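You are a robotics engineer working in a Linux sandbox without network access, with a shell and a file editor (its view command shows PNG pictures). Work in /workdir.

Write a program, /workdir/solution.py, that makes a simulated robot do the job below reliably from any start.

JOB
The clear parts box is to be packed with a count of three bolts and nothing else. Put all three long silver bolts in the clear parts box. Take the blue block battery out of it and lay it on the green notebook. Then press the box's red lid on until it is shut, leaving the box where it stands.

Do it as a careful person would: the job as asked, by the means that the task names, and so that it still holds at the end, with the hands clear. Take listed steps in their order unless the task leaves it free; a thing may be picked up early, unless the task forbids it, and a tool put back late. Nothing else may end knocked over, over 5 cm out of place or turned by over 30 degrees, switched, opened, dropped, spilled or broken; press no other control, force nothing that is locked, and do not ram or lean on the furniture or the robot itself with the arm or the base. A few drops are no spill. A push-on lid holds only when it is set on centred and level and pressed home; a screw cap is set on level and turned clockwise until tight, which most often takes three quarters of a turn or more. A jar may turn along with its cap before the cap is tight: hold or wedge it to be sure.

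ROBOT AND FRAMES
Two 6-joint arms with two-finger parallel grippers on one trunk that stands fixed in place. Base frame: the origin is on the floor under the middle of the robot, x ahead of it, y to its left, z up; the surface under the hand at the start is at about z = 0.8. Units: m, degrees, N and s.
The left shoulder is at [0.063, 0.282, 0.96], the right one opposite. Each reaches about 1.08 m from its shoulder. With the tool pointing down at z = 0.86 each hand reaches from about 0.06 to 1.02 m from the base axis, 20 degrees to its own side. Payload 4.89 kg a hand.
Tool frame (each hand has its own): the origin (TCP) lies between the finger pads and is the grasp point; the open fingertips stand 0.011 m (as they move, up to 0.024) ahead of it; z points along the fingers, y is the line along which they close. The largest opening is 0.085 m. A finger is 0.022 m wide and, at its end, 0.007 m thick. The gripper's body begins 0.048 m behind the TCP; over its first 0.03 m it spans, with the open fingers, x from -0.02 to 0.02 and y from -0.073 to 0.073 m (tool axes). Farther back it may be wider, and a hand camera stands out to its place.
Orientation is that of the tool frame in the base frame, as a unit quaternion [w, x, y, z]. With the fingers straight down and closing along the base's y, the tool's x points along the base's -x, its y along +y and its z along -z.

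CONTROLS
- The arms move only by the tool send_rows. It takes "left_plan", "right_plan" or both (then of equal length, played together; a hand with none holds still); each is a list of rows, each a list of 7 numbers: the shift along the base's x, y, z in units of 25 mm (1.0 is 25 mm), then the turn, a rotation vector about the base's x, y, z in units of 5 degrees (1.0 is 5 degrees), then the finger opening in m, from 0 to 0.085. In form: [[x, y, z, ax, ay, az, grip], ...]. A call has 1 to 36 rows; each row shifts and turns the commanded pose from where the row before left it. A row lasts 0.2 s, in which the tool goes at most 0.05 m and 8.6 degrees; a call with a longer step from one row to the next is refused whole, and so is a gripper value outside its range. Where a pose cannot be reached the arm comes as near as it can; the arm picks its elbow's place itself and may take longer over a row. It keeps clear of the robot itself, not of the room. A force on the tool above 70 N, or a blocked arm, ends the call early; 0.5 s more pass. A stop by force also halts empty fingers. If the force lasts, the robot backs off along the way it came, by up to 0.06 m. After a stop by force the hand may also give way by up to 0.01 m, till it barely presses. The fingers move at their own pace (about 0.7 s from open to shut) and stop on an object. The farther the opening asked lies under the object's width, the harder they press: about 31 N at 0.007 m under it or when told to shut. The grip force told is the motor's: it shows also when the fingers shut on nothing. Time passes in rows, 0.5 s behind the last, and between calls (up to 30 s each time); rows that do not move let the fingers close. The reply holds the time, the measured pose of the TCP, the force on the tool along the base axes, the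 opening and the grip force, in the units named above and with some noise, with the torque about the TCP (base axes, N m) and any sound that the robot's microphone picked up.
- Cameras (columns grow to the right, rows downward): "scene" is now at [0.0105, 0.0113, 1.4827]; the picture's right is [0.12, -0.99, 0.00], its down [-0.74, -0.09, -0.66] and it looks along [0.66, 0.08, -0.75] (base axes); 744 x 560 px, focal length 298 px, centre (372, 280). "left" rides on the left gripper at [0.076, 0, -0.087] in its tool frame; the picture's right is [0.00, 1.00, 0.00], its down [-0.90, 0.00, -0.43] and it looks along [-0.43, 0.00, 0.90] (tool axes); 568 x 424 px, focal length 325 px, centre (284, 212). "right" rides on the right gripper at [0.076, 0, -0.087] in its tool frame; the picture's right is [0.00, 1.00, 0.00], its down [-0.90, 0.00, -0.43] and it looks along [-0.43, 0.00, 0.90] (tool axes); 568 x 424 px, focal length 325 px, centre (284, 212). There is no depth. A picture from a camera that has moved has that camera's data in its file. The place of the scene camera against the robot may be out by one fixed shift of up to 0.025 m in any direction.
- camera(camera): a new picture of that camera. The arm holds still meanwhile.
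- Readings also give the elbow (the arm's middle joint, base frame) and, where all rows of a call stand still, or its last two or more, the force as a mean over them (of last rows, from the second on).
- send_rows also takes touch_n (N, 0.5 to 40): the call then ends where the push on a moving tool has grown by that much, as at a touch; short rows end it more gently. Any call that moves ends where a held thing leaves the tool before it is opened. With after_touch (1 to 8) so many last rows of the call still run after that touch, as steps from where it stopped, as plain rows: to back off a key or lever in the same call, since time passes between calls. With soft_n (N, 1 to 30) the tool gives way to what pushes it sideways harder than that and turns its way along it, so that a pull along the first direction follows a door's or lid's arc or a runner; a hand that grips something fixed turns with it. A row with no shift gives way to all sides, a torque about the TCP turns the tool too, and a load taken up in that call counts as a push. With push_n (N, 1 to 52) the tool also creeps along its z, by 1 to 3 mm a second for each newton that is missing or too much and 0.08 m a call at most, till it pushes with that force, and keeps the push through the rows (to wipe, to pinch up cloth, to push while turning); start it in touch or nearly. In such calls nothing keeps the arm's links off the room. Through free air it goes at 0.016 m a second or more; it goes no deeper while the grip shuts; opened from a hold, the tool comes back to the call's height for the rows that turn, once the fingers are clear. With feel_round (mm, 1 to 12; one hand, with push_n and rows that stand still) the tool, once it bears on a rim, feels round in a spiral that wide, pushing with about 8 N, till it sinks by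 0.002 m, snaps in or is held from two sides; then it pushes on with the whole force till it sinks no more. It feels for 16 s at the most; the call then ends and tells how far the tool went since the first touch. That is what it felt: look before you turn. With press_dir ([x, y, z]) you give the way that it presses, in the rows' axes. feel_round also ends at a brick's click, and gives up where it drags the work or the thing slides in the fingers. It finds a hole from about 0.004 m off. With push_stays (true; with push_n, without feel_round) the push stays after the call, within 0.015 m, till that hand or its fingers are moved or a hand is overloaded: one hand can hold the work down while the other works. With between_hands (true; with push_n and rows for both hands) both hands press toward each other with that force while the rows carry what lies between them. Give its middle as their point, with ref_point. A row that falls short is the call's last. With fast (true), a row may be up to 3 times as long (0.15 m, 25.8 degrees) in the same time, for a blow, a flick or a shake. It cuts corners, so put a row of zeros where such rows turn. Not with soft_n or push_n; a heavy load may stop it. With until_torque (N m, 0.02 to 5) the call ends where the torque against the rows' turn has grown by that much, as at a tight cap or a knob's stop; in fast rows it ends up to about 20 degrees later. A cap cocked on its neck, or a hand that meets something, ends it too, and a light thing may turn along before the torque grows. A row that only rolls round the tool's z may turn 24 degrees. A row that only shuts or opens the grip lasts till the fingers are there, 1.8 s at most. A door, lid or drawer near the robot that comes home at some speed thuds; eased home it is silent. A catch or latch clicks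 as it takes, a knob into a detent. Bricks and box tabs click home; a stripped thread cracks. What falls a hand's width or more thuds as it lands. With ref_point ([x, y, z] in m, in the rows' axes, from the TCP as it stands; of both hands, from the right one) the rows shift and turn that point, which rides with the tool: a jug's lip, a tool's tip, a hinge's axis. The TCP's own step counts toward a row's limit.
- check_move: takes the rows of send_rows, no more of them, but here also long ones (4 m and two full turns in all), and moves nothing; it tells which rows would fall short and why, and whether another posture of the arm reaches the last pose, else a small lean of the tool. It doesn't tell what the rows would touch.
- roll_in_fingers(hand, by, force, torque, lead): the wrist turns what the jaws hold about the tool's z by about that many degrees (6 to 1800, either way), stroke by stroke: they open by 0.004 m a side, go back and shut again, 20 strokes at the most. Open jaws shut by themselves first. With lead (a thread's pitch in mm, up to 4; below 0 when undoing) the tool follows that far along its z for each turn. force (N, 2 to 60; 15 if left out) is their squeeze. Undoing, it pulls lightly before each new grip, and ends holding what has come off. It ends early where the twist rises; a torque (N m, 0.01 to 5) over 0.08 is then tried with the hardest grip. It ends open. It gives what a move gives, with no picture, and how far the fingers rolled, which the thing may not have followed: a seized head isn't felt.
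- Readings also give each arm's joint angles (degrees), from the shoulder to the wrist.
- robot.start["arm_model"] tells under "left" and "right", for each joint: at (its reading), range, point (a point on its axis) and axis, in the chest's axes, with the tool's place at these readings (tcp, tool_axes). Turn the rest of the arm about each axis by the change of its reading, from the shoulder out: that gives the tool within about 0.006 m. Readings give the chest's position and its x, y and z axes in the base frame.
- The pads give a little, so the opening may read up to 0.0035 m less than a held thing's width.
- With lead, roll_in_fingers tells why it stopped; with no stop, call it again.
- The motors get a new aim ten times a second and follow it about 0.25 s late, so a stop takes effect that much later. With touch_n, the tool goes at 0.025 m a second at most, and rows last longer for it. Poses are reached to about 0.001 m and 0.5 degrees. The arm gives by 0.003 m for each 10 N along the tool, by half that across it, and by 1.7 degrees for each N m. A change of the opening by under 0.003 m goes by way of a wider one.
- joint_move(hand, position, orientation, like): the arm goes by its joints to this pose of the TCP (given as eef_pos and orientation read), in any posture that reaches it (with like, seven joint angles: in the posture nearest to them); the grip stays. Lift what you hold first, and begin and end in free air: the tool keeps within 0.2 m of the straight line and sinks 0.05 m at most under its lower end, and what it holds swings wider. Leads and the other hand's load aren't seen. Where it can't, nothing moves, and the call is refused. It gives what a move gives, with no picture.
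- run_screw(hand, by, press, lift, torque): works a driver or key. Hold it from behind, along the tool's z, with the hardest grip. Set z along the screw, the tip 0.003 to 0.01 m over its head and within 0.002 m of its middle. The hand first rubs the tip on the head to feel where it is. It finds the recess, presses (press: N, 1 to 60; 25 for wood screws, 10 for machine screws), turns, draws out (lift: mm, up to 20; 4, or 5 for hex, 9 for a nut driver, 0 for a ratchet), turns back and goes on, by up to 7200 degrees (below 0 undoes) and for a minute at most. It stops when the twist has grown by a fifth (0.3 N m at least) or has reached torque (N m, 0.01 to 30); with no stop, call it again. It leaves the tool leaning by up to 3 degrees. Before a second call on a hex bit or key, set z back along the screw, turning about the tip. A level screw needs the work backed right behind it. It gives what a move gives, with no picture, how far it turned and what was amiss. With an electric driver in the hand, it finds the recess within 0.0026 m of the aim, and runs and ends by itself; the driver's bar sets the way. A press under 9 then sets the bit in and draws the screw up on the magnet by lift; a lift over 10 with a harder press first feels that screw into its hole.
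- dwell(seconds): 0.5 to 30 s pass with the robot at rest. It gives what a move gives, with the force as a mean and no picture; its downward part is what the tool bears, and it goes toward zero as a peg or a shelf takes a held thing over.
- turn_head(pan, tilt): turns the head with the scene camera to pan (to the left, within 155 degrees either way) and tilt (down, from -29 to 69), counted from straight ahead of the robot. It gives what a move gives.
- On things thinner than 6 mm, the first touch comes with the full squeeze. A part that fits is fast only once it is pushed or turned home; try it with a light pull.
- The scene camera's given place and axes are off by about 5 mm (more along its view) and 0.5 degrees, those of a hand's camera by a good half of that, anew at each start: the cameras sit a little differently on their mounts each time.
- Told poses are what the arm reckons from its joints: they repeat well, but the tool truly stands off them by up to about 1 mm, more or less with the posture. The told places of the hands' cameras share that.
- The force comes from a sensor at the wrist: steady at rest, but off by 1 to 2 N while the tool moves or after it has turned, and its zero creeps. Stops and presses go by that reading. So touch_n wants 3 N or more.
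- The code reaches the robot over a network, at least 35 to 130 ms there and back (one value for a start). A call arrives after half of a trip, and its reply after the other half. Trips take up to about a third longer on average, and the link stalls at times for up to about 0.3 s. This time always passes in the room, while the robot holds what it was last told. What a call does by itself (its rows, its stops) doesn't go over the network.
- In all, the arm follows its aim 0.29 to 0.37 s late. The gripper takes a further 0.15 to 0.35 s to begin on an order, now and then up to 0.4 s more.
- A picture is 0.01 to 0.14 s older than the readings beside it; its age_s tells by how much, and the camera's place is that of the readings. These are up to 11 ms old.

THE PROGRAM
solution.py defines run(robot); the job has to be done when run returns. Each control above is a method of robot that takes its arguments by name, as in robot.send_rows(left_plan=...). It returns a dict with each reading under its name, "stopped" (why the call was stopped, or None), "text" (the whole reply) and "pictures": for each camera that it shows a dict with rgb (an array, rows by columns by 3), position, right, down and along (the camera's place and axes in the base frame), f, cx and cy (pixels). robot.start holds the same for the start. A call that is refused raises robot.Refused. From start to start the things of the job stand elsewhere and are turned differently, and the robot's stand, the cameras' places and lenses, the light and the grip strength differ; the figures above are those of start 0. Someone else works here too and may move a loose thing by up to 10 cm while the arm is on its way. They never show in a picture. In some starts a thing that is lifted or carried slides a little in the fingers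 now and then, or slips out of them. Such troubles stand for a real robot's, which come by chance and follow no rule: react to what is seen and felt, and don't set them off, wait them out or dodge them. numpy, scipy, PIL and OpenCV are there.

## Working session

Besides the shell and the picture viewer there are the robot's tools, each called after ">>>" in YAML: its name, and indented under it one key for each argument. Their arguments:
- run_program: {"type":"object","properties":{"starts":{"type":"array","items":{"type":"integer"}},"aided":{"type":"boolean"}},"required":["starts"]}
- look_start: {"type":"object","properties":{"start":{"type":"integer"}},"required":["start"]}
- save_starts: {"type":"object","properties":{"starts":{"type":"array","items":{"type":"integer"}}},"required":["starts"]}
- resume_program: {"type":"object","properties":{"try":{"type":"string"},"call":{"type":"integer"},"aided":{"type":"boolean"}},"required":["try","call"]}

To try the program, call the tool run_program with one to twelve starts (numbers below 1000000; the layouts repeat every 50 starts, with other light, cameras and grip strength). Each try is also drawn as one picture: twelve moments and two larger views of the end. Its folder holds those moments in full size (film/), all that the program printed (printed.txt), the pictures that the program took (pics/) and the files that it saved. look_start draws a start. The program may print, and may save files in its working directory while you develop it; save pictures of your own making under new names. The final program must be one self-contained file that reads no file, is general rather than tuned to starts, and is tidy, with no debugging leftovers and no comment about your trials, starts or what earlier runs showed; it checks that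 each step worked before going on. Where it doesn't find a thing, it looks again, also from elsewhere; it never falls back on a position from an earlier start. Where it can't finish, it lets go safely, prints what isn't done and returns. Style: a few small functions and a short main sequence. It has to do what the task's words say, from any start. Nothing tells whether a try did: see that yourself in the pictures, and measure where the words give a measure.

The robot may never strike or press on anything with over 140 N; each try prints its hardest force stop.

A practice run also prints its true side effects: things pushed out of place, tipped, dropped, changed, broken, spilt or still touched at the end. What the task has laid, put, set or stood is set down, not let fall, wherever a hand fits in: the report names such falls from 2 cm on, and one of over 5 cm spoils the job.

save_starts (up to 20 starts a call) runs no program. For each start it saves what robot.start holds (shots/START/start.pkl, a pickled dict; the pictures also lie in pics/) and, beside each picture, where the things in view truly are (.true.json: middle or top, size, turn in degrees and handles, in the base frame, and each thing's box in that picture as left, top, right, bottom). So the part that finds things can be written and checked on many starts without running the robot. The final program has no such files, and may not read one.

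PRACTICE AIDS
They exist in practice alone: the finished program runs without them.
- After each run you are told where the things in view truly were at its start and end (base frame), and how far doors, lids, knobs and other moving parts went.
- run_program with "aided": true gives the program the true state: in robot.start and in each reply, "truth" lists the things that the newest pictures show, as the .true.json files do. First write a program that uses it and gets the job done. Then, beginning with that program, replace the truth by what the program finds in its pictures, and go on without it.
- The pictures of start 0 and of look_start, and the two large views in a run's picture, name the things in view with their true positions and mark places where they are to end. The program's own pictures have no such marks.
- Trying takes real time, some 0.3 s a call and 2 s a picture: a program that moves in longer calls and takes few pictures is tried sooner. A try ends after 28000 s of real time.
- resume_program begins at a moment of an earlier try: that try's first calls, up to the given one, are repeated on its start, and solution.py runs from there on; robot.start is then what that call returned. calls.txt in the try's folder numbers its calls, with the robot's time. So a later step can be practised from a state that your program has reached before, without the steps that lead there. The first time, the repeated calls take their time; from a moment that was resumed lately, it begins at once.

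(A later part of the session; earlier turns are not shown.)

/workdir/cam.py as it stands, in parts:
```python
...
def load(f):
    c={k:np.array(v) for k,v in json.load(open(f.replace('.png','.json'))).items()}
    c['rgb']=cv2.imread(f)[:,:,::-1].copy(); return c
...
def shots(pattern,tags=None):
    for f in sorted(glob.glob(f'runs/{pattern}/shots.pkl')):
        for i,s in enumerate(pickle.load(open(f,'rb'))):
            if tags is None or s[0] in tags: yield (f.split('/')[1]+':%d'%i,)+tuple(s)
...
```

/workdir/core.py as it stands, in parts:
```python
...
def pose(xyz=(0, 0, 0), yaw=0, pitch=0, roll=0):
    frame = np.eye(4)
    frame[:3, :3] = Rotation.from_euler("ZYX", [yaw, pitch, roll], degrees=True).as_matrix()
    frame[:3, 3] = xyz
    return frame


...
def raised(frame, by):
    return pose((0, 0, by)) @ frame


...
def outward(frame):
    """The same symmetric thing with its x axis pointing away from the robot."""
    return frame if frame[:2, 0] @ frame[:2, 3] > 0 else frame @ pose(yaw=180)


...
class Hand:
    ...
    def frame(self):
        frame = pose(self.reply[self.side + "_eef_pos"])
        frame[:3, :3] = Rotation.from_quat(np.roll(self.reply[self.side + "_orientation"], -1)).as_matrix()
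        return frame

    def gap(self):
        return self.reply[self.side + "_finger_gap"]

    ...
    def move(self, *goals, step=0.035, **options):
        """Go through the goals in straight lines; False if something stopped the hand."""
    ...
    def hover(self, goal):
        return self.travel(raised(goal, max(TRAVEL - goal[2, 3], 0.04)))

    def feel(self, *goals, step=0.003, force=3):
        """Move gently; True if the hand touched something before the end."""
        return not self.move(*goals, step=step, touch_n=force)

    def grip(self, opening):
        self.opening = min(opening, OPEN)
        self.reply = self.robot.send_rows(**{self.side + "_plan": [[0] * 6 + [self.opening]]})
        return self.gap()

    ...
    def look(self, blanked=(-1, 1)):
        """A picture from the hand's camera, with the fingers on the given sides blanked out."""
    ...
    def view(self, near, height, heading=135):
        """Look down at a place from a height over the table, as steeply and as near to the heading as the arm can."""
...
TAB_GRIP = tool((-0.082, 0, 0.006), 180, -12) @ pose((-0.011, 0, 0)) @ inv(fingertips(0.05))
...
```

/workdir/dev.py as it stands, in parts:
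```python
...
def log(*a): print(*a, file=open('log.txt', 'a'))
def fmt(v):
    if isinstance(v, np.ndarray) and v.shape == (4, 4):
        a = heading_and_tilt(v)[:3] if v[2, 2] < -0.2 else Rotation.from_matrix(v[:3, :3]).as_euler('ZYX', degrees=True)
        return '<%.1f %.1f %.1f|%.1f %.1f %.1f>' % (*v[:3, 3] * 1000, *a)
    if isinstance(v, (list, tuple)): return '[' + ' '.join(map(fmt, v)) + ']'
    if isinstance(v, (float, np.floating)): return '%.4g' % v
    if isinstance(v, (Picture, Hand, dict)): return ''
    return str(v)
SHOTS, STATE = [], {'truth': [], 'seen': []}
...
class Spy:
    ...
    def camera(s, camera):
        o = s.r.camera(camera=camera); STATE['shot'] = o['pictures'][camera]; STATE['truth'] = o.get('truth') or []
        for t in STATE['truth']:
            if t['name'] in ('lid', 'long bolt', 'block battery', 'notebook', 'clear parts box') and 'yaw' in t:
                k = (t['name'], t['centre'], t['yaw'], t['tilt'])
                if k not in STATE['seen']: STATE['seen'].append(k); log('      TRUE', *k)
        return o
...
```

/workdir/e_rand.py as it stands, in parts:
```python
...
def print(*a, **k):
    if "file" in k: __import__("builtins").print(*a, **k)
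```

```bash
cd /workdir && sed -n 140,200p runs/044_start62/log.txt | cut -c1-170; echo; grep -A12 "^find_battery" runs/044_start50/log.txt | sed -n 14,50p | cut -c1-170
```

```text
  grip 0.0115 -> 0.012 F [0. 1. 0.]  
  t148 move <940.7 132.0 909.6|135.4 -14.0 -14.1> err [ 0.1  0.1 -0.4] gap 0.012 F [ 0.  1. -1.]  
  t150 move <879.0 131.1 936.0|134.8 -10.3 -10.8> err [-0.3  0.8 -0.3] gap 0.0848 F [ 0.  1. -0.]  
      TRUE long bolt [0.945, 0.126, 0.806] -70.0 150
      TRUE long bolt [0.947, 0.131, 0.809] -51.0 90
      TRUE long bolt [0.953, 0.135, 0.807] -45.0 90
  look #21 view<locate
fit box -> [1 <940.9 120.2 800.0|45.0 0.0 0.0>]
CHANGE True 228
  t152 move <905.0 155.5 1026.1|134.9 -10.8 -10.6> err [ 0.1 -0.7 -0.2] gap 0.0848 F [ 0.  1. -1.]  
  look #22 view<locate
fit box -> [1 <941.0 120.4 800.0|45.0 0.0 0.0>]
  t153 move <904.9 156.4 976.8|134.9 -10.8 -10.6> err [-0.   0.2  0.5] gap 0.0848 F [0. 0. 0.]  
  look #23 view<find_battery
fit standing battery -> [0.9167 <916.4 95.5 804.0|45.0 0.0 0.0>]
fit edgewise battery -> [0.5417 <909.3 88.4 804.0|45.4 0.0 0.0>]
  t155 move <880.4 131.5 916.1|135.2 -10.3 -10.5> err [-0.  -0.  -0.2] gap 0.0848 F [0. 0. 0.]  
  look #24 view<find_battery
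fit standing battery -> [1 <915.9 94.6 804.0|44.8 0.0 0.0>]
fit edgewise battery -> [0.5917 <921.4 100.0 804.0|45.0 0.0 0.0>]
find_battery -> [standing battery <915.9 94.6 804.0|44.8 0.0 0.0>]
choose_grip -> [<912.4 91.1 858.1|-135.2 8.5 -8.5> 0.027]
  t165 move <903.6 80.8 919.9|-135.2 8.2 -8.4> err [ 0.8 -0.8 -1.8] gap 0.0267 F [ 2.  4. -2.]  
  t169 feel <913.0 91.2 857.3|-135.2 8.5 -8.5> err [ 0.6  0.1 -0.8] gap 0.0267 F [-0.  0.  0.]  
  grip 0.0000 -> 0.0175 F [-0. -0.  0.]  
  t171 move <913.4 91.3 923.2|-135.1 8.5 -8.5> err [ 0.4  0.1 -0.5] gap 0.0175 F [-1.  0. -1.]  
  t182 move <765.4 -20.5 879.3|99.7 -0.3 -0.0> err [ 0.5 -0.6  0.7] gap 0.0175 F [-2. -3.  3.]  
  t183 feel <765.3 -20.6 879.3|99.7 -0.1 -0.2> err [ 0.4 -0.7 37.7] gap 0.0175 F [0. 1. 1.] TOUCH 
lay_battery -> True
  grip 0.0255 -> 0.0253 F [1. 1. 0.]  
  t186 move <765.3 -20.8 919.0|99.7 -0.1 -0.2> err [-0.2 -0.3 -0.4] gap 0.0253 F [ 0.  1. -1.]  
  t188 move <728.8 18.4 1026.3|135.3 -10.7 -10.4> err [-0.1  0.   0. ] gap 0.0853 F [ 0.  0. -0.]  
      TRUE long bolt [0.8, 0.03, 0.806] -49.0 150
      TRUE clear parts box [0.798, 0.023, 0.83] -115.0 0
      TRUE long bolt [0.803, 0.039, 0.807] -37.0 90
      TRUE long bolt [0.805, 0.043, 0.807] -27.0 90
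      TRUE block battery [0.762, -0.01, 0.828] 98.0 0
      TRUE notebook [0.658, -0.081, 0.806] -61.0 0
      TRUE lid [0.571, -0.279, 0.818] -117.0 0
  look #25 view<locate
fit notebook -> [0.9621 <660.2 -83.2 800.0|119.5 0.0 0.0>]
  t190 move <624.6 -47.6 1026.3|134.9 -10.6 -10.6> err [ 0.4 -0.4  0. ] gap 0.0853 F [ 0. -0. -0.]  
  look #26 view<locate
fit notebook -> [0.8625 <658.9 -83.9 800.0|119.6 0.0 0.0>]
  t191 move <729.1 15.3 976.3|134.9 -10.7 -10.6> err [-0.2 -0.1  0. ] gap 0.0853 F [-0.  0.  0.]  
  look #27 view<find_battery
fit standing battery -> [1 <762.9 -9.6 800.0|97.8 0.0 0.0>]
fit edgewise battery -> [0.6167 <763.9 -16.3 800.0|97.8 0.0 0.0>]
find_battery -> [standing battery <762.9 -9.6 800.0|-82.2 0.0 0.0>]
choose_grip -> [<749.2 -11.5 851.4|7.8 3.8 -27.7> 0.0372]
  t197 move <719.4 -15.2 908.6|7.7 3.5 -27.7> err [ 0.4  0.4 -0.2] gap 0.0372 F [ 0.  2. -0.]  
  t199 feel <734.5 -13.5 882.7|7.7 3.5 -27.7> err [-14.7  -2.   31.3] gap 0.0372 F [ 0. -1. -0.] TOUCH 
lay_battery -> False
  grip 0.0452 -> 0.0452 F [-0. -1. -0.]  
  t202 move <733.8 -13.4 922.4|7.7 3.5 -27.7> err [-0.3  0.1 -0.2] gap 0.0452 F [-0. -0. -1.]  
  t206 move <904.1 156.0 1026.5|134.9 -10.9 -10.3> err [-0.9 -0.4  0.2] gap 0.0853 F [-0. -2.  0.]  
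      TRUE clear parts box [0.799, 0.024, 0.83] -115.0 0
      TRUE long bolt [0.804, 0.039, 0.807] -37.0 90
      TRUE long bolt [0.805, 0.044, 0.807] -27.0 90
      TRUE block battery [0.763, -0.01, 0.828] 98.0 0
  look #28 view<locate

--
find_battery -> [standing battery <844.1 95.3 804.0|45.0 0.0 0.0>]
choose_grip -> [<844.1 95.3 858.6|45.0 0.0 -0.0> 0.027]
  t143 move <844.0 94.6 923.2|44.8 0.3 0.1> err [-0.1 -0.7 -0.4] gap 0.0274 F [-3.  2.  1.]  
  t147 feel <843.7 96.0 858.3|44.8 0.3 0.1> err [-0.4  0.7 -0.4] gap 0.0274 F [ 0. -0.  0.]  
  grip 0.0000 -> 0.0175 F [1. 0. 0.]  
  t149 move <843.8 96.8 923.9|45.3 0.4 0.2> err [ 0.1  0.8 -0.9] gap 0.0175 F [ 0. -1. -1.]  
  t154 move <689.0 -29.3 880.7|99.7 0.0 -0.2> err [ 0.2 -0.9  1.2] gap 0.0175 F [ 2. -2. -0.]  
  t156 feel <689.0 -29.2 867.6|100.0 0.2 -0.1> err [ 0.2 -0.8 25.1] gap 0.0175 F [-1. -0.  1.] TOUCH 
lay_battery -> True
  grip 0.0255 -> 0.0255 F [-1. -1. -0.]  
  t158 move <688.7 -28.9 910.1|100.0 0.0 -0.3> err [-0.3  0.3  0.1] gap 0.0255 F [-0. -0. -1.]  
  t160 move <654.4 7.8 1025.8|134.8 -10.6 -10.8> err [ 0.5  0.4 -0.5] gap 0.0847 F [ 2. -1. -1.]  
      TRUE block battery [0.689, -0.029, 0.837] -80.0 0
--
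find_battery -> [standing battery <688.6 -29.3 813.0|-80.0 0.0 0.0>]
choose_grip -> [<702.2 -26.9 864.4|-170.0 -4.9 27.6> 0.0372]
  t173 move <732.1 -19.7 924.4|-170.1 -5.0 27.2> err [-0.2  1.9  2.6] gap 0.0376 F [-7.  7. -1.]  
  t176 feel <702.3 -27.0 863.9|-170.1 -5.1 27.4> err [ 0.1 -0.1 -0.5] gap 0.0376 F [ 0. -0.  0.]  
  grip 0.0000 -> 0.0262 F [-1.  0.  1.]  
  t178 move <702.6 -27.1 888.5|-170.1 -4.9 27.9> err [ 0.2 -0.1 -0.9] gap 0.0262 F [-0. -0. -0.]  
  t190 move <683.7 2.3 862.2|100.1 -61.4 -11.0> err [-1.2  2.   1.4] gap 0.0262 F [ 8. -9.  0.]  
  t193 feel <684.2 1.1 835.0|100.0 -61.3 -11.0> err [-0.7  0.8 11.2] gap 0.0262 F [-0. -0.  0.] TOUCH 
lay_battery -> True
  grip 0.0342 -> 0.0346 F [ 0. -0. -1.]  
  t196 move <684.4 0.8 910.3|100.3 -60.7 -10.8> err [ 0.2 -0.3  0.3] gap 0.0346 F [ 0. -0. -0.]  
  t198 move <653.0 7.9 1025.9|134.7 -10.8 -10.7> err [-1.2  0.3 -0.4] gap 0.0847 F [-0.  0. -0.]  
      TRUE block battery [0.689, -0.026, 0.822] -170.0 90
--
find_battery -> [flat battery <688.8 -28.3 813.0|-80.3 0.0 0.0>]
  t211 move <547.4 -249.8 1025.2|-135.0 10.4 -10.5> err [ 0.8  1.9 -1.1] gap 0.0847 F [-9.  9. -1.]  
  look #31 view<locate
fit lid -> [1 <582.4 -215.5 799.3|45.0 0.2 -0.0>]
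seated <582.4 -215.5 799.3|45.0 0.2 -0.0> -> False
  t214 move <833.2 83.7 986.6|-135.0 10.8 -10.7> err [ 0.1 -0.4  0.3] gap 0.0851 F [-9.  9. -1.]  
  look #32 view<locate
fit box -> [1 <869.2 119.9 800.0|45.0 0.0 0.0>]
```

View /workdir/runs/044_start62/film.png

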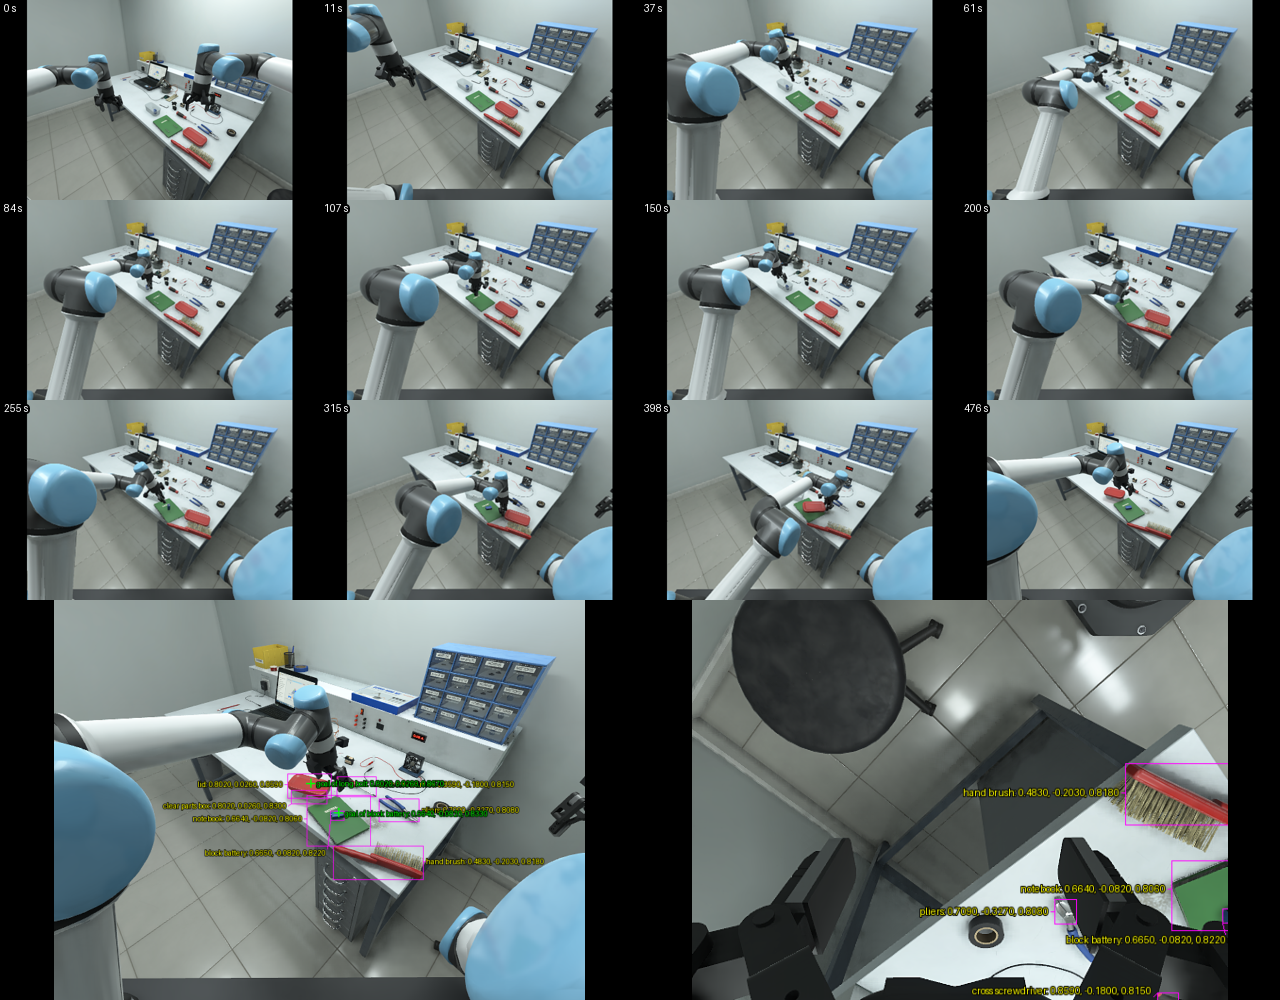

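```bash
cd /workdir && awk '$0 ~ /1[67][0-9]\.|18[0-9]\./' runs/044_start62/calls.txt | cut -c1-260 | head -30
```

```text
136 163.9 s send_rows
137 165.3 s send_rows
138 168.6 s send_rows
139 170.2 s send_rows
140 171.3 s send_rows
141 179.3 s send_rows
142 182.0 s send_rows
143 183.1 s send_rows
144 184.6 s send_rows
145 185.7 s send_rows
146 185.8 s check_move
147 187.8 s send_rows
148 187.9 s camera
149 188.0 s check_move
150 189.6 s send_rows
151 189.6 s camera
152 189.8 s check_move
```

```bash
cd /workdir && cat > e62.py <<'EOF'
def experiment(robot):
    hand = Hand(robot, "left"); hand.opening = 0
    log(fmt(hand.frame()), hand.gap())
    hand.look(); robot.camera(camera="scene")
    d = np.array([0.763-0.916, -0.016-0.095, 0]) / 11
    for i in range(5):
        hand.move(pose(d) @ hand.frame()); hand.look()
    robot.camera(camera="scene")
EOF
cat core.py dev.py e62.py > solution.py
```

```text
(no output)
```

>>> resume_program:
  try: "044_start62"
  call: 140
  aided: true

```text
start 62: the program ran to its end; ended at 177 s after 13 calls; force stops 0; side effects: tub was pushed out of place; block battery is still touched; picture: runs/045_start62/film.png
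truly, at the start (base frame, m): long bolt middle [0.749, -0.08, 0.817], turned -141.0 degrees; clear parts box middle [0.94, 0.12, 0.83], turned -135.0 degrees; long bolt middle [0.826, -0.016, 0.817], turned -141.0 degrees; long bolt middle [0.698, -0.018, 0.817], turned -141.0 degrees; block battery middle [0.916, 0.095, 0.828], turned -135.0 degrees; notebook middle [0.763, -0.016, 0.806], turned -50.0 degrees; hand brush middle [0.533, -0.169, 0.818], turned -132.0 degrees; lid middle [0.654, -0.216, 0.818], turned -135.0 degrees; pliers middle [0.709, -0.327, 0.808], turned -143.0 degrees
truly, at the end (base frame, m): long bolt middle [0.9, 0.086, 0.806], turned -69.0 degrees; clear parts box middle [0.895, 0.08, 0.831], turned -135.0 degrees; long bolt middle [0.905, 0.093, 0.807], turned -59.0 degrees; long bolt middle [0.909, 0.097, 0.807], turned -48.0 degrees; block battery middle [0.846, 0.044, 0.882], turned -135.0 degrees; notebook middle [0.751, -0.027, 0.806], turned -51.0 degrees; spare servo middle [0.997, -0.085, 0.821], turned -150.0 degrees; hex key middle [1.05, 0.018, 0.802], turned -125.0 degrees; cross screwdriver middle [0.859, -0.18, 0.815], turned -131.0 degrees; spare servo middle [1.075, -0.085, 0.821], turned -110.0 degrees; burnt out servo middle [1.05, -0.166, 0.82], turned -127.0 degrees; lid middle [0.654, -0.216, 0.818], turned -135.0 degrees; pliers middle [0.709, -0.327, 0.808], turned -143.0 degrees; breadboard middle [1.21, -0.067, 0.804], turned -129.0 degrees; controller board middle [1.227, -0.001, 0.807], turned -133.0 degrees; hand brush middle [0.533, -0.169, 0.818], turned -132.0 degrees
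truly, parts that move: fan rotor turns from 0 (shut) to 360 (open) degrees: 0 at the start, 0 to 0 on the way, 0 at the end; top tool cabinet drawer slides from 0 (shut) to 315 (open) mm: 0 at the start, 0 to 0 on the way, 0 at the end
```

```bash
cd /workdir && grep -v "long bolt" runs/045_start62/log.txt | cut -c1-150; ls runs/045_start62/pics; grep -B8 -A3 "^lay_battery" runs/044_start57/log.txt | cut -c1-150 | head -14
```

```text
<913.4 91.4 923.2|-135.1 8.5 -8.5> 0.0175
      TRUE clear parts box [0.94, 0.12, 0.83] -135.0 0
      TRUE block battery [0.916, 0.095, 0.881] -135.0 3
      TRUE notebook [0.763, -0.016, 0.806] -51.0 0
  look #0 experiment<run
      TRUE block battery [0.916, 0.095, 0.882] -135.0 3
  t172 move <899.1 80.8 923.9|-135.2 8.6 -8.6> err [-0.4 -0.5  0.7] gap 0.0175 F [-0. -0. -0.]  
      TRUE block battery [0.902, 0.084, 0.882] -135.0 3
      TRUE lid [0.654, -0.216, 0.818] -135.0 0
  look #1 experiment<run
  t174 move <885.4 71.6 924.5|-135.1 8.6 -8.7> err [0.2 0.9 0.6] gap 0.0175 F [ 0. -0. -0.]  
      TRUE clear parts box [0.933, 0.114, 0.83] -135.0 0
      TRUE block battery [0.888, 0.075, 0.882] -135.0 3
  look #2 experiment<run
  t174 move <871.8 61.3 924.0|-135.2 8.6 -8.6> err [ 0.3 -0.2 -0.5] gap 0.0175 F [ 1.  0. -1.]  
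      TRUE clear parts box [0.921, 0.103, 0.83] -135.0 0
      TRUE block battery [0.875, 0.065, 0.882] -135.0 3
  look #3 experiment<run
  t176 move <857.8 51.5 924.2|-135.1 8.6 -8.7> err [-0.1  0.3  0.2] gap 0.0175 F [ 0. -0. -0.]  
      TRUE clear parts box [0.908, 0.092, 0.83] -135.0 0
      TRUE block battery [0.861, 0.055, 0.882] -135.0 3
  look #4 experiment<run
  t177 move <843.4 40.7 924.2|-135.2 8.6 -8.8> err [-0.5 -0.7  0. ] gap 0.0175 F [ 1.  1. -0.]  
      TRUE clear parts box [0.895, 0.08, 0.831] -135.0 0
      TRUE block battery [0.846, 0.044, 0.882] -135.0 3
      TRUE notebook [0.751, -0.027, 0.806] -51.0 0
  look #5 experiment<run
cpu 0 shots 6
166_left.json
166_left.png
167_scene.json
167_scene.png
169_left.json
169_left.png
171_left.json
171_left.png
173_left.json
173_left.png
175_left.json
175_left.png
177_left.json
177_left.png
178_scene.json
178_scene.png
fit edgewise battery -> [0.4125 <885.3 135.8 804.0|44.7 0.0 0.0>]
find_battery -> [standing battery <880.0 130.5 804.0|44.8 0.0 0.0>]
choose_grip -> [<880.0 130.5 858.6|44.8 0.0 -0.0> 0.027]
  t124 move <880.5 130.4 923.2|44.5 -0.0 0.1> err [ 0.5 -0.1 -0.5] gap 0.0271 F [ 1. -0.  4.]  
  t127 feel <880.3 131.1 858.3|45.0 0.1 0.1> err [ 0.3  0.6 -0.4] gap 0.0271 F [ 0. -0. -0.]  
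  grip 0.0000 -> 0.0175 F [ 0.  0. -0.]  
  t130 move <880.7 130.7 924.0|45.0 0.0 0.3> err [ 0.4 -0.4 -0.7] gap 0.0175 F [ 1.  0. -2.]  
  t135 move <734.6 31.3 885.1|99.7 -0.1 -0.2> err [ 0.5 -1.   5.7] gap 0.0 F [-1.  0.  7.]  
lay_battery -> False
  grip 0.0080 -> 0.0079 F [ 0. -0. -2.]  
  t138 move <734.3 31.7 919.4|100.0 0.3 0.0> err [-0.3  0.4 -6.1] gap 0.0079 F [ 0. -0. -3.]  
  t140 move <868.1 191.4 1026.7|134.8 -10.8 -10.6> err [-0.7 -0.1  0.4] gap 0.0848 F [-0.  0. -4.]  
--
find_battery -> [standing battery <734.9 30.3 813.0|60.8 0.0 0.0>]
```

```bash
cd /workdir && for d in runs/044_start{50,53,62,64,65} runs/027_*; do echo $d; grep -B3 "^press_lid" $d/log.txt | grep feel | cut -c1-150; done; grep -B3 "^press_lid" runs/044_start57/log.txt | grep feel | cut -c1-150; grep -l "press_lid -> False" runs/*/log.txt; ls runs | grep -E "start(7|57|107)$"
```

```text
runs/044_start50
  t260 feel <874.3 119.9 888.6|0.0 0.3 -16.3> err [ 1.1 -0.7 19.8] gap 0.0 F [-5.  2. 32.]  snap
runs/044_start53
  t258 feel <979.3 157.1 889.5|0.0 -0.2 -16.9> err [ 0.3  0.9 20.5] gap 0.0 F [-1.  0. 28.]  snap
runs/044_start62
  t456 feel <807.0 26.3 889.5|-0.1 -0.1 -16.8> err [ 0.4  0.  21.1] gap 0.0 F [-6.  3. 34.]  snap
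runs/044_start64
  t251 feel <909.1 153.9 889.2|-0.1 -0.1 -16.9> err [-0.2 -0.3 20.9] gap 0.0 F [-1.  1. 33.]  snap
runs/044_start65
  t250 feel <945.6 189.5 889.3|0.0 -0.1 -16.7> err [-0.3 -0.4 20.9] gap 0.0 F [-5.  2. 33.]  snap
runs/027_start0
  t217 feel <856.8 131.8 889.4|134.8 -10.3 -10.8> err [-0.3 -0.2 20.4] gap 0.0 F [-1. -0.  3.] TOUCH snap
runs/027_start12
  t216 feel <927.5 132.3 888.9|134.8 -10.4 -11.2> err [-1.3  0.5 19.8] gap 0.0 F [-6.  2. 34.]  snap
runs/027_start13
  t217 feel <858.4 131.4 890.1|135.4 -10.8 -10.5> err [ 0.8 -0.4 21.1] gap 0.0 F [ 0. -0.  4.] TOUCH snap
runs/027_start14
runs/027_start15
  t211 feel <929.2 201.1 888.8|134.5 -11.1 -11.8> err [ 0.7 -1.2 20.4] gap 0.0 F [-3. -2. 34.]  snap
runs/027_start16
  t214 feel <895.0 168.1 891.2|135.4 -10.7 -11.5> err [ 1.4  0.  21.7] gap 0.0 F [-1. -1.  3.] TOUCH snap
runs/027_start17
  t221 feel <893.9 238.1 889.8|134.8 -10.1 -11.4> err [ 1.2 -1.  20.8] gap 0.0 F [-0. -0.  4.] TOUCH snap
runs/027_start18
  t206 feel <892.7 239.4 890.5|134.9 -11.0 -10.6> err [-0.4  0.1 21.7] gap 0.0 F [-1. -0.  4.] TOUCH snap
runs/027_start19
  t229 feel <893.5 167.3 889.3|135.3 -11.0 -11.0> err [ 0.4 -0.2 20.7] gap 0.0 F [-1.  0.  4.] TOUCH snap
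  t230 feel <908.7 155.7 890.2|0.2 0.0 -16.8> err [-0.7 -0.4 21. ] gap 0.0 F [-4.  2. 32.]  
  t246 feel <909.7 156.6 890.1|0.1 0.1 -16.7> err [ 0.1  0.6 21. ] gap 0.0 F [-5.  1. 34.]  
  t262 feel <909.7 155.8 890.1|0.0 -0.1 -16.6> err [-0.  -0.1 20.9] gap 0.0 F [-4.  2. 32.]  
  t278 feel <909.6 155.4 890.0|0.1 -0.2 -16.6> err [-0.6 -0.6 20.9] gap 0.0 F [-4.  1. 32.]  
  t293 feel <910.2 155.6 890.0|0.2 -0.2 -16.4> err [-0.3 -0.4 20.8] gap 0.0 F [-4.  1. 32.]  
  t310 feel <910.8 155.3 890.0|0.0 -0.1 -16.6> err [ 0.2 -0.8 20.9] gap 0.0 F [-5.  2. 32.]  
  t326 feel <910.3 155.6 890.9|-0.2 -0.1 -16.2> err [-0.1 -0.6 22.1] gap 0.0 F [0. 0. 3.] TOUCH 
  t342 feel <910.1 156.6 890.3|0.1 -0.1 -16.7> err [-0.7  0.6 21.2] gap 0.0 F [-4.  3. 33.]  
  t358 feel <910.9 156.0 890.2|0.1 -0.2 -16.7> err [-0.2  0.1 21.1] gap 0.0 F [-5.  2. 34.]  
  t375 feel <911.3 155.8 890.0|0.0 0.0 -16.8> err [ 0.  -0.2 21. ] gap 0.0 F [-5.  2. 34.]  
  t393 feel <911.5 156.1 890.9|0.1 -0.2 -16.9> err [ 0.1  0.6 21.9] gap 0.0 F [1. 0. 3.] TOUCH 
runs/044_start57/log.txt
009_start7
016_start7
039_start7
044_start57
```

```bash
cd /workdir && awk '$2>218 && $2<243' runs/044_start57/calls.txt; sed -n 195,221p runs/044_start57/log.txt | cut -c1-150; cat > e57.py <<'EOF'
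def experiment(robot):
    hand = Hand(robot, "left"); hand.opening = 0
    goal = raised(hand.frame(), -0.02)
    hand.feel(raised(goal, -0.005), step=0.003)
    for n in (25, 30, 35, 40, 45, 52):
        r = robot.send_rows(left_plan=[[0]*7]*10, push_n=n, press_dir=[0, 0, -1])
        log(n, r['clock'], r['left_eef_pos'], r['left_force'], r.get('heard'), r['stopped'])
        hand.reply = r
    log(r['text'])
    hand.hover(goal)
    hand.view(goal, 0.3, -135)
EOF
cat core.py dev.py e57.py > solution.py
```

```text
168 219.2 s send_rows
169 219.2 s check_move
170 220.7 s send_rows
171 220.8 s camera
172 225.6 s send_rows
173 230.5 s send_rows
174 231.6 s send_rows
175 231.7 s check_move
176 236.4 s send_rows
177 236.4 s camera
178 241.3 s send_rows
      TRUE lid [0.619, -0.18, 0.914] -135.0 0
  look #31 carry_lid<g
fit lid -> [1 <618.3 -179.9 895.6|44.8 0.3 0.1>]
  t205 move <693.8 -55.3 917.7|-135.0 8.7 -8.6> err [-0.3 -0.1 -0.2] gap 0.0502 F [ 0. -0. -0.]  
      TRUE lid [0.763, 0.014, 0.913] -135.0 0
  look #32 carry_lid<g
fit lid -> [1 <763.0 13.9 894.9|44.8 0.0 -0.5>]
  t208 move <836.5 85.8 913.4|-135.1 9.2 -8.4> err [ 0.4 -0.4  0.4] gap 0.0502 F [ 0. -0. -1.]  
      TRUE lid [0.906, 0.155, 0.909] -135.0 0
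  look #33 carry_lid<g
fit lid -> [1 <905.7 154.9 890.6|44.9 -0.2 0.0>]
carry_lid -> <90.6 0.3 43.3|-179.9 -0.6 -12.2>
  t210 move <832.1 83.8 887.4|-134.8 11.2 -10.0> err [-0.6  0.4  0.1] gap 0.0502 F [ 0. -0.  0.]  
  t217 feel <836.8 86.6 865.1|-134.8 9.5 -8.4> err [ 0.9 -0.   3.6] gap 0.0502 F [-0.  0. -0.] TOUCH 
seated <905.7 156.2 842.7|45.2 -0.4 0.2> -> True
  grip 0.0582 -> 0.0587 F [-0. -0. -0.]  snap
  t219 move <836.7 86.5 910.4|-134.7 9.0 -8.1> err [-0.2  0.1  0.4] gap 0.0587 F [ 0.  0. -2.]  
  t221 move <869.0 120.3 1026.3|-135.2 10.9 -10.8> err [-0.   0.3  0. ] gap 0.0848 F [ 0. -0. -1.]  
      TRUE long bolt [0.914, 0.166, 0.807] 136.0 30
      TRUE clear parts box [0.906, 0.156, 0.83] -135.0 0
      TRUE long bolt [0.919, 0.171, 0.807] 133.0 30
      TRUE long bolt [0.912, 0.157, 0.807] 137.0 90
      TRUE lid [0.906, 0.156, 0.861] -135.0 0
  look #34 view<locate
fit lid -> [1 <905.5 156.1 842.1|45.2 0.0 0.0>]
seated <905.5 156.1 842.1|45.2 0.0 0.0> -> True
  t226 move <909.3 155.9 910.1|-0.2 -0.1 -16.1> err [-0.1 -0.2 -1.1] gap 0.0 F [-2. -2. -6.]  
```

```bash
cd /workdir && grep -H "snap" runs/*/log.txt | grep -v "feel.*gap 0.0 " | cut -c1-200; echo; grep -h "snap" runs/*/log.txt | wc -l; cat runs/*/log.txt | grep -oE "(thud|click|snap|crack)[a-z ,]*" | sort | uniq -c
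```

```text
runs/007_start0/log.txt:[0.8742 0.126  0.8869] F [-3.5, 1.3, 16.8] T [0.0, 0.12, 0.01] gap 0.0  {'heard': 'snap'}
runs/009_start3/log.txt:[0.9774 0.1562 0.8894] F [-1.7, 1.2, 18.0] T [0.01, 0.05, 0.0] gap 0.0  {'heard': 'snap'}
runs/009_start8/log.txt:[0.8743 0.1919 0.8894] F [-4.0, 0.0, 21.9] T [0.05, 0.17, 0.02] gap 0.0  {'heard': 'snap'}
runs/044_start57/log.txt:  grip 0.0582 -> 0.0587 F [-0. -0. -0.]  snap

36
     36 snap
     11 thud
```

>>> resume_program:
  try: "044_start57"
  call: 172
  aided: true

```text
start 57: the program ran to its end; ended at 250 s after 11 calls; force stops 0; side effects: none; picture: runs/046_start57/film.png
truly, at the start (base frame, m): long bolt middle [0.672, 0.035, 0.817], turned 141.0 degrees; clear parts box middle [0.905, 0.156, 0.83], turned -135.0 degrees; long bolt middle [0.749, -0.028, 0.817], turned 141.0 degrees; long bolt middle [0.722, 0.098, 0.817], turned 141.0 degrees; block battery middle [0.88, 0.131, 0.828], turned -135.0 degrees; notebook middle [0.737, 0.034, 0.806], turned -129.0 degrees; lid middle [0.619, -0.18, 0.818], turned -135.0 degrees; hand brush middle [0.498, -0.133, 0.818], turned -132.0 degrees; pliers middle [0.674, -0.291, 0.808], turned -143.0 degrees; cross screwdriver middle [0.824, -0.145, 0.815], turned -131.0 degrees; black fan lead middle [0.836, -0.333, 0.802]; insulating tape middle [0.679, -0.467, 0.809], turned -135.0 degrees
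truly, at the end (base frame, m): clear parts box middle [0.905, 0.157, 0.83], turned -135.0 degrees; block battery middle [0.734, 0.033, 0.822], turned 10.0 degrees; notebook middle [0.737, 0.034, 0.806], turned -129.0 degrees; lid middle [0.906, 0.157, 0.861], turned -135.0 degrees; hex key middle [1.015, 0.053, 0.802], turned -125.0 degrees; spare servo middle [0.962, -0.049, 0.821], turned -150.0 degrees; wire offcut middle [1.024, 0.015, 0.801], turned -55.0 degrees; spare servo middle [1.039, -0.049, 0.821], turned -110.0 degrees; cross screwdriver middle [0.824, -0.145, 0.815], turned -131.0 degrees; burnt out servo middle [1.015, -0.131, 0.82], turned -127.0 degrees; square usb plug middle [1.157, 0.081, 0.809], turned -133.0 degrees; controller board middle [1.191, 0.035, 0.807], turned -133.0 degrees; breadboard middle [1.175, -0.031, 0.804], turned -129.0 degrees; insulating tape middle [0.679, -0.467, 0.809], turned -135.0 degrees
truly, parts that move: fan rotor turns from 0 (shut) to 360 (open) degrees: 0 at the start, 0 to 0 on the way, 0 at the end; top tool cabinet drawer slides from 0 (shut) to 315 (open) mm: 0 at the start, 0 to 0 on the way, 0 at the end; second tool cabinet drawer slides from 0 (shut) to 315 (open) mm: 0 at the start, 0 to 0 on the way, 0 at the end
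```

```bash
cd /workdir && cut -c1-400 runs/046_start57/log.txt; for d in runs/044_start{50,53,62,64,65}; do grep -B1 "^seated.*True" $d/log.txt | grep feel | cut -c1-150; done
```

```text
  t228 feel <909.0 155.8 890.9|-0.2 -0.1 -16.2> err [-0.1 -0.1  5.9] gap 0.0 F [1. 0. 2.] TOUCH 
25 230.7 [0.9089, 0.1557, 0.8904] [-2.4, 1.4, 24.2] None None
30 233.4 [0.9092, 0.1557, 0.8903] [-3.0, 0.1, 29.3] None None
35 236.1 [0.9094, 0.1557, 0.8902] [-1.1, 0.8, 35.2] None None
40 238.8 [0.9097, 0.1557, 0.8901] [-2.6, -0.1, 41.0] None None
45 241.5 [0.9101, 0.1557, 0.89] [-3.0, -0.4, 44.1] None None
52 244.2 [0.9104, 0.1558, 0.89] [-1.8, -0.2, 52.6] None None
clock: 244.2
left_eef_pos: [0.9104, 0.1558, 0.89]
left_orientation: [0.154, 0.002, 0.988, -0.003]
left_force: [-1.8, -0.2, 52.6]
left_mean force: [-3.57, 0.17, 50.91]
left_wrist_torque: [0.08, 0.32, 0.02]
left_finger_gap: 0.0
left_gripper_force: 21.1
left_joint angles: [9.3, 53.7, 0.0, 54.5, 125.6, 92.4, 8.7]
left_elbow: [0.397, 0.3578, 1.211]
right_eef_pos: [0.3484, -0.5501, 1.1005]
right_orientation: [0.001, 0.0, 1.0, 0.0]
right_force: [-0.7, 0.1, -0.5]
right_mean force: [-0.46, 0.38, -0.4]
right_wrist_torque: [-0.02, -0.11, -0.01]
right_finger_gap: 0.0851
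right_gripper_force: 0.0
right_joint angles: [-49.1, -28.6, 0.0, 117.3, 88.6, 90.0, -49.1]
right_elbow: [-0.0679, -0.2621, 1.3329]
left joints allow a turn about the tool's z of: [180.0, -160.0]
chest position: [-0.0013, -0.0002, 0.9601]
chest axes: [[1.0, 0.0, 0.0016], [0.0, 1.0, 0.0003], [-0.0016, -0.0003, 1.0]]
head pan, tilt: [0.1, 42.1]
  t245 move <907.7 156.5 895.9|0.1 0.1 -14.7> err [ -1.4   0.6 -34.1] gap 0.0 F [ 0. -0.  0.]  
  t250 move <873.6 119.8 996.5|-135.2 10.5 -10.7> err [ 0.5 -0.1  0.2] gap 0.0848 F [1. 1. 5.]  
      TRUE long bolt [0.913, 0.167, 0.807] 136.0 30
      TRUE clear parts box [0.905, 0.157, 0.83] -135.0 0
      TRUE long bolt [0.918, 0.172, 0.807] 133.0 30
      TRUE long bolt [0.911, 0.158, 0.807] 137.0 90
      TRUE block battery [0.734, 0.033, 0.822] 10.0 90
      TRUE notebook [0.737, 0.034, 0.806] -129.0 0
      TRUE lid [0.906, 0.157, 0.861] -135.0 0
  look #0 view<experiment
cpu 0 shots 1
  t245 feel <800.3 52.4 865.1|-136.1 8.3 -9.0> err [0.2 0.4 4.1] gap 0.0502 F [-1. -0.  1.] TOUCH 
  t243 feel <906.8 86.5 865.8|-134.8 8.8 -8.8> err [0.5 0.3 3.6] gap 0.05 F [-0.  0.  2.] TOUCH 
  t442 feel <763.0 -64.4 863.8|-113.3 16.2 -7.4> err [-0.  -0.2  4.1] gap 0.05 F [-0. -0.  3.] TOUCH 
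  t236 feel <834.7 86.4 865.2|-136.5 8.6 -8.2> err [ 0.  -0.1  3.9] gap 0.0499 F [-0. -1.  1.] TOUCH 
  t235 feel <871.8 122.0 865.5|-135.8 8.1 -9.3> err [0.3 0.2 4. ] gap 0.0499 F [ 0.  0. -1.] TOUCH 
```

```bash
cd /workdir && cat > e57.py <<'EOF'
def experiment(robot):
    hand = Hand(robot, "left")
    hand.look()
    t = {t['name']: t for t in STATE['truth']}
    lid = outward(pose((*t['lid']['centre'][:2], t['lid']['centre'][2] - 0.0187), t['lid']['yaw']))
    hand.opening = 0.065
    hand.hover(lid @ TAB_GRIP); hand.feel(lid @ TAB_GRIP)
    for opening in (0.056, 0.052, 0): hand.grip(opening)
    hand.move(raised(hand.frame(), 0.012), step=0.002)
    hand.look(); r = robot.dwell(seconds=1); log(r['left_force'], r['left_wrist_torque'])
    hand.move(raised(hand.frame(), -0.012), step=0.002)
    hand.grip(0.06); hand.hover(hand.frame()); hand.look()
EOF
cat core.py dev.py e57.py > solution.py
```

```text
(no output)
```

>>> resume_program:
  try: "044_start57"
  call: 171
  aided: true

```text
start 57: the program ran to its end; ended at 239 s after 13 calls; force stops 0; side effects: none; picture: runs/047_start57/film.png
truly, at the start (base frame, m): long bolt middle [0.672, 0.035, 0.817], turned 141.0 degrees; clear parts box middle [0.905, 0.156, 0.83], turned -135.0 degrees; long bolt middle [0.749, -0.028, 0.817], turned 141.0 degrees; long bolt middle [0.722, 0.098, 0.817], turned 141.0 degrees; block battery middle [0.88, 0.131, 0.828], turned -135.0 degrees; notebook middle [0.737, 0.034, 0.806], turned -129.0 degrees; lid middle [0.619, -0.18, 0.818], turned -135.0 degrees; hand brush middle [0.498, -0.133, 0.818], turned -132.0 degrees; pliers middle [0.674, -0.291, 0.808], turned -143.0 degrees; cross screwdriver middle [0.824, -0.145,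 0.815], turned -131.0 degrees; black fan lead middle [0.836, -0.333, 0.802]; insulating tape middle [0.679, -0.467, 0.809], turned -135.0 degrees
truly, at the end (base frame, m): clear parts box middle [0.906, 0.156, 0.83], turned -135.0 degrees; block battery middle [0.734, 0.033, 0.822], turned 10.0 degrees; notebook middle [0.737, 0.034, 0.806], turned -129.0 degrees; lid middle [0.906, 0.156, 0.861], turned -135.0 degrees; hex key middle [1.015, 0.053, 0.802], turned -125.0 degrees; spare servo middle [0.962, -0.049, 0.821], turned -150.0 degrees; cross screwdriver middle [0.824, -0.145, 0.815], turned -131.0 degrees; spare servo middle [1.039, -0.049, 0.821], turned -110.0 degrees; burnt out servo middle [1.015, -0.131, 0.82], turned -127.0 degrees; black banana plug middle [0.952, -0.223, 0.804], turned -135.0 degrees; controller board middle [1.191, 0.035, 0.807], turned -133.0 degrees; breadboard middle [1.175, -0.031, 0.804], turned -129.0 degrees; pliers middle [0.674, -0.291, 0.808], turned -143.0 degrees; black fan lead middle [0.836, -0.333, 0.802]; red fan lead middle [0.969, -0.313, 0.802]; insulating tape middle [0.679, -0.467, 0.809], turned -135.0 degrees
truly, parts that move: fan rotor turns from 0 (shut) to 360 (open) degrees: 0 at the start, 0 to 0 on the way, 0 at the end; top tool cabinet drawer slides from 0 (shut) to 315 (open) mm: 0 at the start, 0 to 0 on the way, 0 at the end; second tool cabinet drawer slides from 0 (shut) to 315 (open) mm: 0 at the start, 0 to 0 on the way, 0 at the end
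```

```bash
cd /workdir && grep -v "bolt\|battery\|notebook" runs/047_start57/log.txt | cut -c1-200
```

```text
      TRUE clear parts box [0.906, 0.156, 0.83] -135.0 0
      TRUE lid [0.906, 0.156, 0.861] -135.0 0
  look #0 experiment<run
  t222 move <836.9 86.8 910.1|-135.1 8.3 -8.4> err [-0.5 -0.6  0.1] gap 0.0647 F [ 0. -0. -1.]  
  t226 feel <837.4 87.0 866.7|-135.1 8.2 -8.4> err [ 0.  -0.4  0.6] gap 0.0647 F [-0. -0.  0.]  
  grip 0.0560 -> 0.0561 F [ 0. -0. -0.]  
  grip 0.0520 -> 0.0525 F [ 0. -0.  0.]  
  grip 0.0000 -> 0.0502 F [ 0. -0.  0.]  
  t233 move <837.1 86.7 878.6|-135.1 8.5 -8.2> err [-0.3 -0.1 -0.4] gap 0.0502 F [ 0. -1. -2.]  
      TRUE clear parts box [0.905, 0.156, 0.842] -135.0 0
      TRUE lid [0.906, 0.156, 0.872] -135.0 0
  look #1 experiment<run
[-0.1, -0.6, -1.7] [0.02, 0.09, -0.02]
  t236 move <837.1 86.8 867.1|-135.1 8.7 -8.4> err [0.  0.1 0.5] gap 0.0502 F [ 0. -0. -1.]  
  grip 0.0600 -> 0.0601 F [-0. -0.  0.]  
  t239 move <836.8 86.9 909.8|-135.1 8.7 -8.3> err [-0.3  0.1 -0.2] gap 0.0601 F [-0.  0. -1.]  
  look #2 experiment<run
cpu 0 shots 3
```

```bash
cd /workdir && awk '$2>205 && $2<222' runs/044_start57/calls.txt; cat > e57.py <<'EOF'
def experiment(robot):
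    hand = Hand(robot, "left"); hand.opening = 0
    log(robot.start['clock'], robot.start['stopped'], robot.start.get('heard'), robot.start['left_wrist_torque'])
    r = robot.dwell(seconds=1); log(r['left_force'], r['left_wrist_torque'], r.get('heard'))
    for o in (0.04, 0.046, 0.05, 0.0582): hand.grip(o); log(hand.reply['left_wrist_torque'], hand.reply['left_gripper_force'])
    hand.hover(hand.frame()); hand.look()
EOF
cat core.py dev.py e57.py > solution.py
```

```text
161 205.1 s send_rows
162 205.1 s camera
163 207.7 s send_rows
164 207.7 s camera
165 209.7 s send_rows
166 216.6 s send_rows
167 217.9 s send_rows
168 219.2 s send_rows
169 219.2 s check_move
170 220.7 s send_rows
171 220.8 s camera
```

>>> resume_program:
  try: "044_start57"
  call: 166
  aided: true

```text
start 57: the program ran to its end; ended at 225 s after 7 calls; force stops 0; side effects: none; picture: runs/048_start57/film.png
truly, at the start (base frame, m): long bolt middle [0.672, 0.035, 0.817], turned 141.0 degrees; clear parts box middle [0.905, 0.156, 0.83], turned -135.0 degrees; long bolt middle [0.749, -0.028, 0.817], turned 141.0 degrees; long bolt middle [0.722, 0.098, 0.817], turned 141.0 degrees; block battery middle [0.88, 0.131, 0.828], turned -135.0 degrees; notebook middle [0.737, 0.034, 0.806], turned -129.0 degrees; lid middle [0.619, -0.18, 0.818], turned -135.0 degrees; hand brush middle [0.498, -0.133, 0.818], turned -132.0 degrees; pliers middle [0.674, -0.291, 0.808], turned -143.0 degrees; cross screwdriver middle [0.824, -0.145, 0.815], turned -131.0 degrees; black fan lead middle [0.836, -0.333, 0.802]; insulating tape middle [0.679, -0.467, 0.809], turned -135.0 degrees
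truly, at the end (base frame, m): clear parts box middle [0.906, 0.156, 0.83], turned -135.0 degrees; block battery middle [0.734, 0.033, 0.822], turned 10.0 degrees; notebook middle [0.737, 0.034, 0.806], turned -129.0 degrees; lid middle [0.906, 0.156, 0.861], turned -135.0 degrees; hex key middle [1.015, 0.053, 0.802], turned -125.0 degrees; spare servo middle [0.962, -0.049, 0.821], turned -150.0 degrees; cross screwdriver middle [0.824, -0.145, 0.815], turned -131.0 degrees; spare servo middle [1.039, -0.049, 0.821], turned -110.0 degrees; burnt out servo middle [1.015, -0.131, 0.82], turned -127.0 degrees; black banana plug middle [0.952, -0.223, 0.804], turned -135.0 degrees; controller board middle [1.191, 0.035, 0.807], turned -133.0 degrees; breadboard middle [1.175, -0.031, 0.804], turned -129.0 degrees; pliers middle [0.674, -0.291, 0.808], turned -143.0 degrees; black fan lead middle [0.836, -0.333, 0.802]; red fan lead middle [0.969, -0.313, 0.802]; insulating tape middle [0.679, -0.467, 0.809], turned -135.0 degrees
truly, parts that move: fan rotor turns from 0 (shut) to 360 (open) degrees: 0 at the start, 0 to 0 on the way, 0 at the end; top tool cabinet drawer slides from 0 (shut) to 315 (open) mm: 0 at the start, 0 to 0 on the way, 0 at the end; second tool cabinet drawer slides from 0 (shut) to 315 (open) mm: 0 at the start, 0 to 0 on the way, 0 at the end
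```

```bash
cd /workdir && grep -v "bolt\|battery\|notebook" runs/048_start57/log.txt | cut -c1-200
```

```text
216.6 stopped in row 30 (left hand): the force on the tool changed by as much as was asked; the commanded pose now lies on the row's line, as far along as the tool got None [0.01, -0.03, -0.01]
[-0.1, -0.2, -0.1] [0.03, -0.02, -0.02] None
  grip 0.0400 -> 0.0502 F [-0. -0.  0.]  
[0.04, -0.03, -0.02] 31.0
  grip 0.0460 -> 0.0502 F [-0. -0.  0.]  
[0.05, 0.0, -0.01] 16.4
  grip 0.0500 -> 0.0505 F [ 0. -1. -0.]  
[0.08, 0.06, 0.01] 0.1
  grip 0.0582 -> 0.0584 F [ 0. -0. -0.]  
[0.02, 0.02, -0.01] 0.1
  t225 move <836.6 86.6 910.2|-134.7 9.0 -7.9> err [0.  0.1 0.2] gap 0.0584 F [-0.  0. -1.]  
      TRUE clear parts box [0.906, 0.156, 0.83] -135.0 0
      TRUE lid [0.906, 0.156, 0.861] -135.0 0
  look #0 experiment<run
cpu 0 shots 1
```

```bash
cd /workdir && cat > held.py <<'EOF'
import pickle, glob, numpy as np
np.set_printoptions(suppress=True, precision=1)
rows=[]
for f in sorted(glob.glob('runs/*/shots.pkl')):
    try: S = pickle.load(open(f,'rb'))
    except Exception as e: continue
    for s in S:
        if len(s)>=6 and str(s[0]).startswith('put_bolt') and s[2]:
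            for t in s[2]:
                if t['name']=='long bolt' and t['centre'][2]>0.85:
                    p=(np.array(t['centre'])-s[3])@s[4]*1000
                    rows.append((f[5:-10],p,t['tilt']))
print(len(rows))
P=np.array([r[1] for r in rows]); print(np.percentile(P,[0,5,50,95,100],axis=0))
for r in rows:
    if abs(r[1][2]-np.median(P[:,2]))>2.5: print(r)
print(t)
EOF
python held.py
```

```text
164
[[-11.2 -19.2  11.6]
 [ -7.4  -1.3  19.7]
 [ -0.7  -0.   20.9]
 [  1.7   0.9  22.4]
 [  4.    1.5  25.3]]
('022_start15', array([-0.4,  1.4, 17.1]), 53)
('023_start12', array([ -4.1, -19.2,  25.3]), 41)
('023_start13', array([ 4. , -1. , 14.6]), 44)
('023_start14', array([-0.6, -0.1, 23.4]), 145)
('023_start15', array([-8. ,  0.2, 11.6]), 155)
('040_start13', array([-3.7, -1.2, 16.3]), 37)
('043_start109', array([-8.9,  0.6, 12.2]), 33)
{'name': 'shoulder servo lead', 'centre': [1.311, -0.021, 0.876], 'corners': [[1.283, -0.055, 0.868], [1.351, 0.047, 0.867], [1.351, 0.047, 0.867], [1.265, -0.046, 0.832]], 'top_z': 0.9}
```

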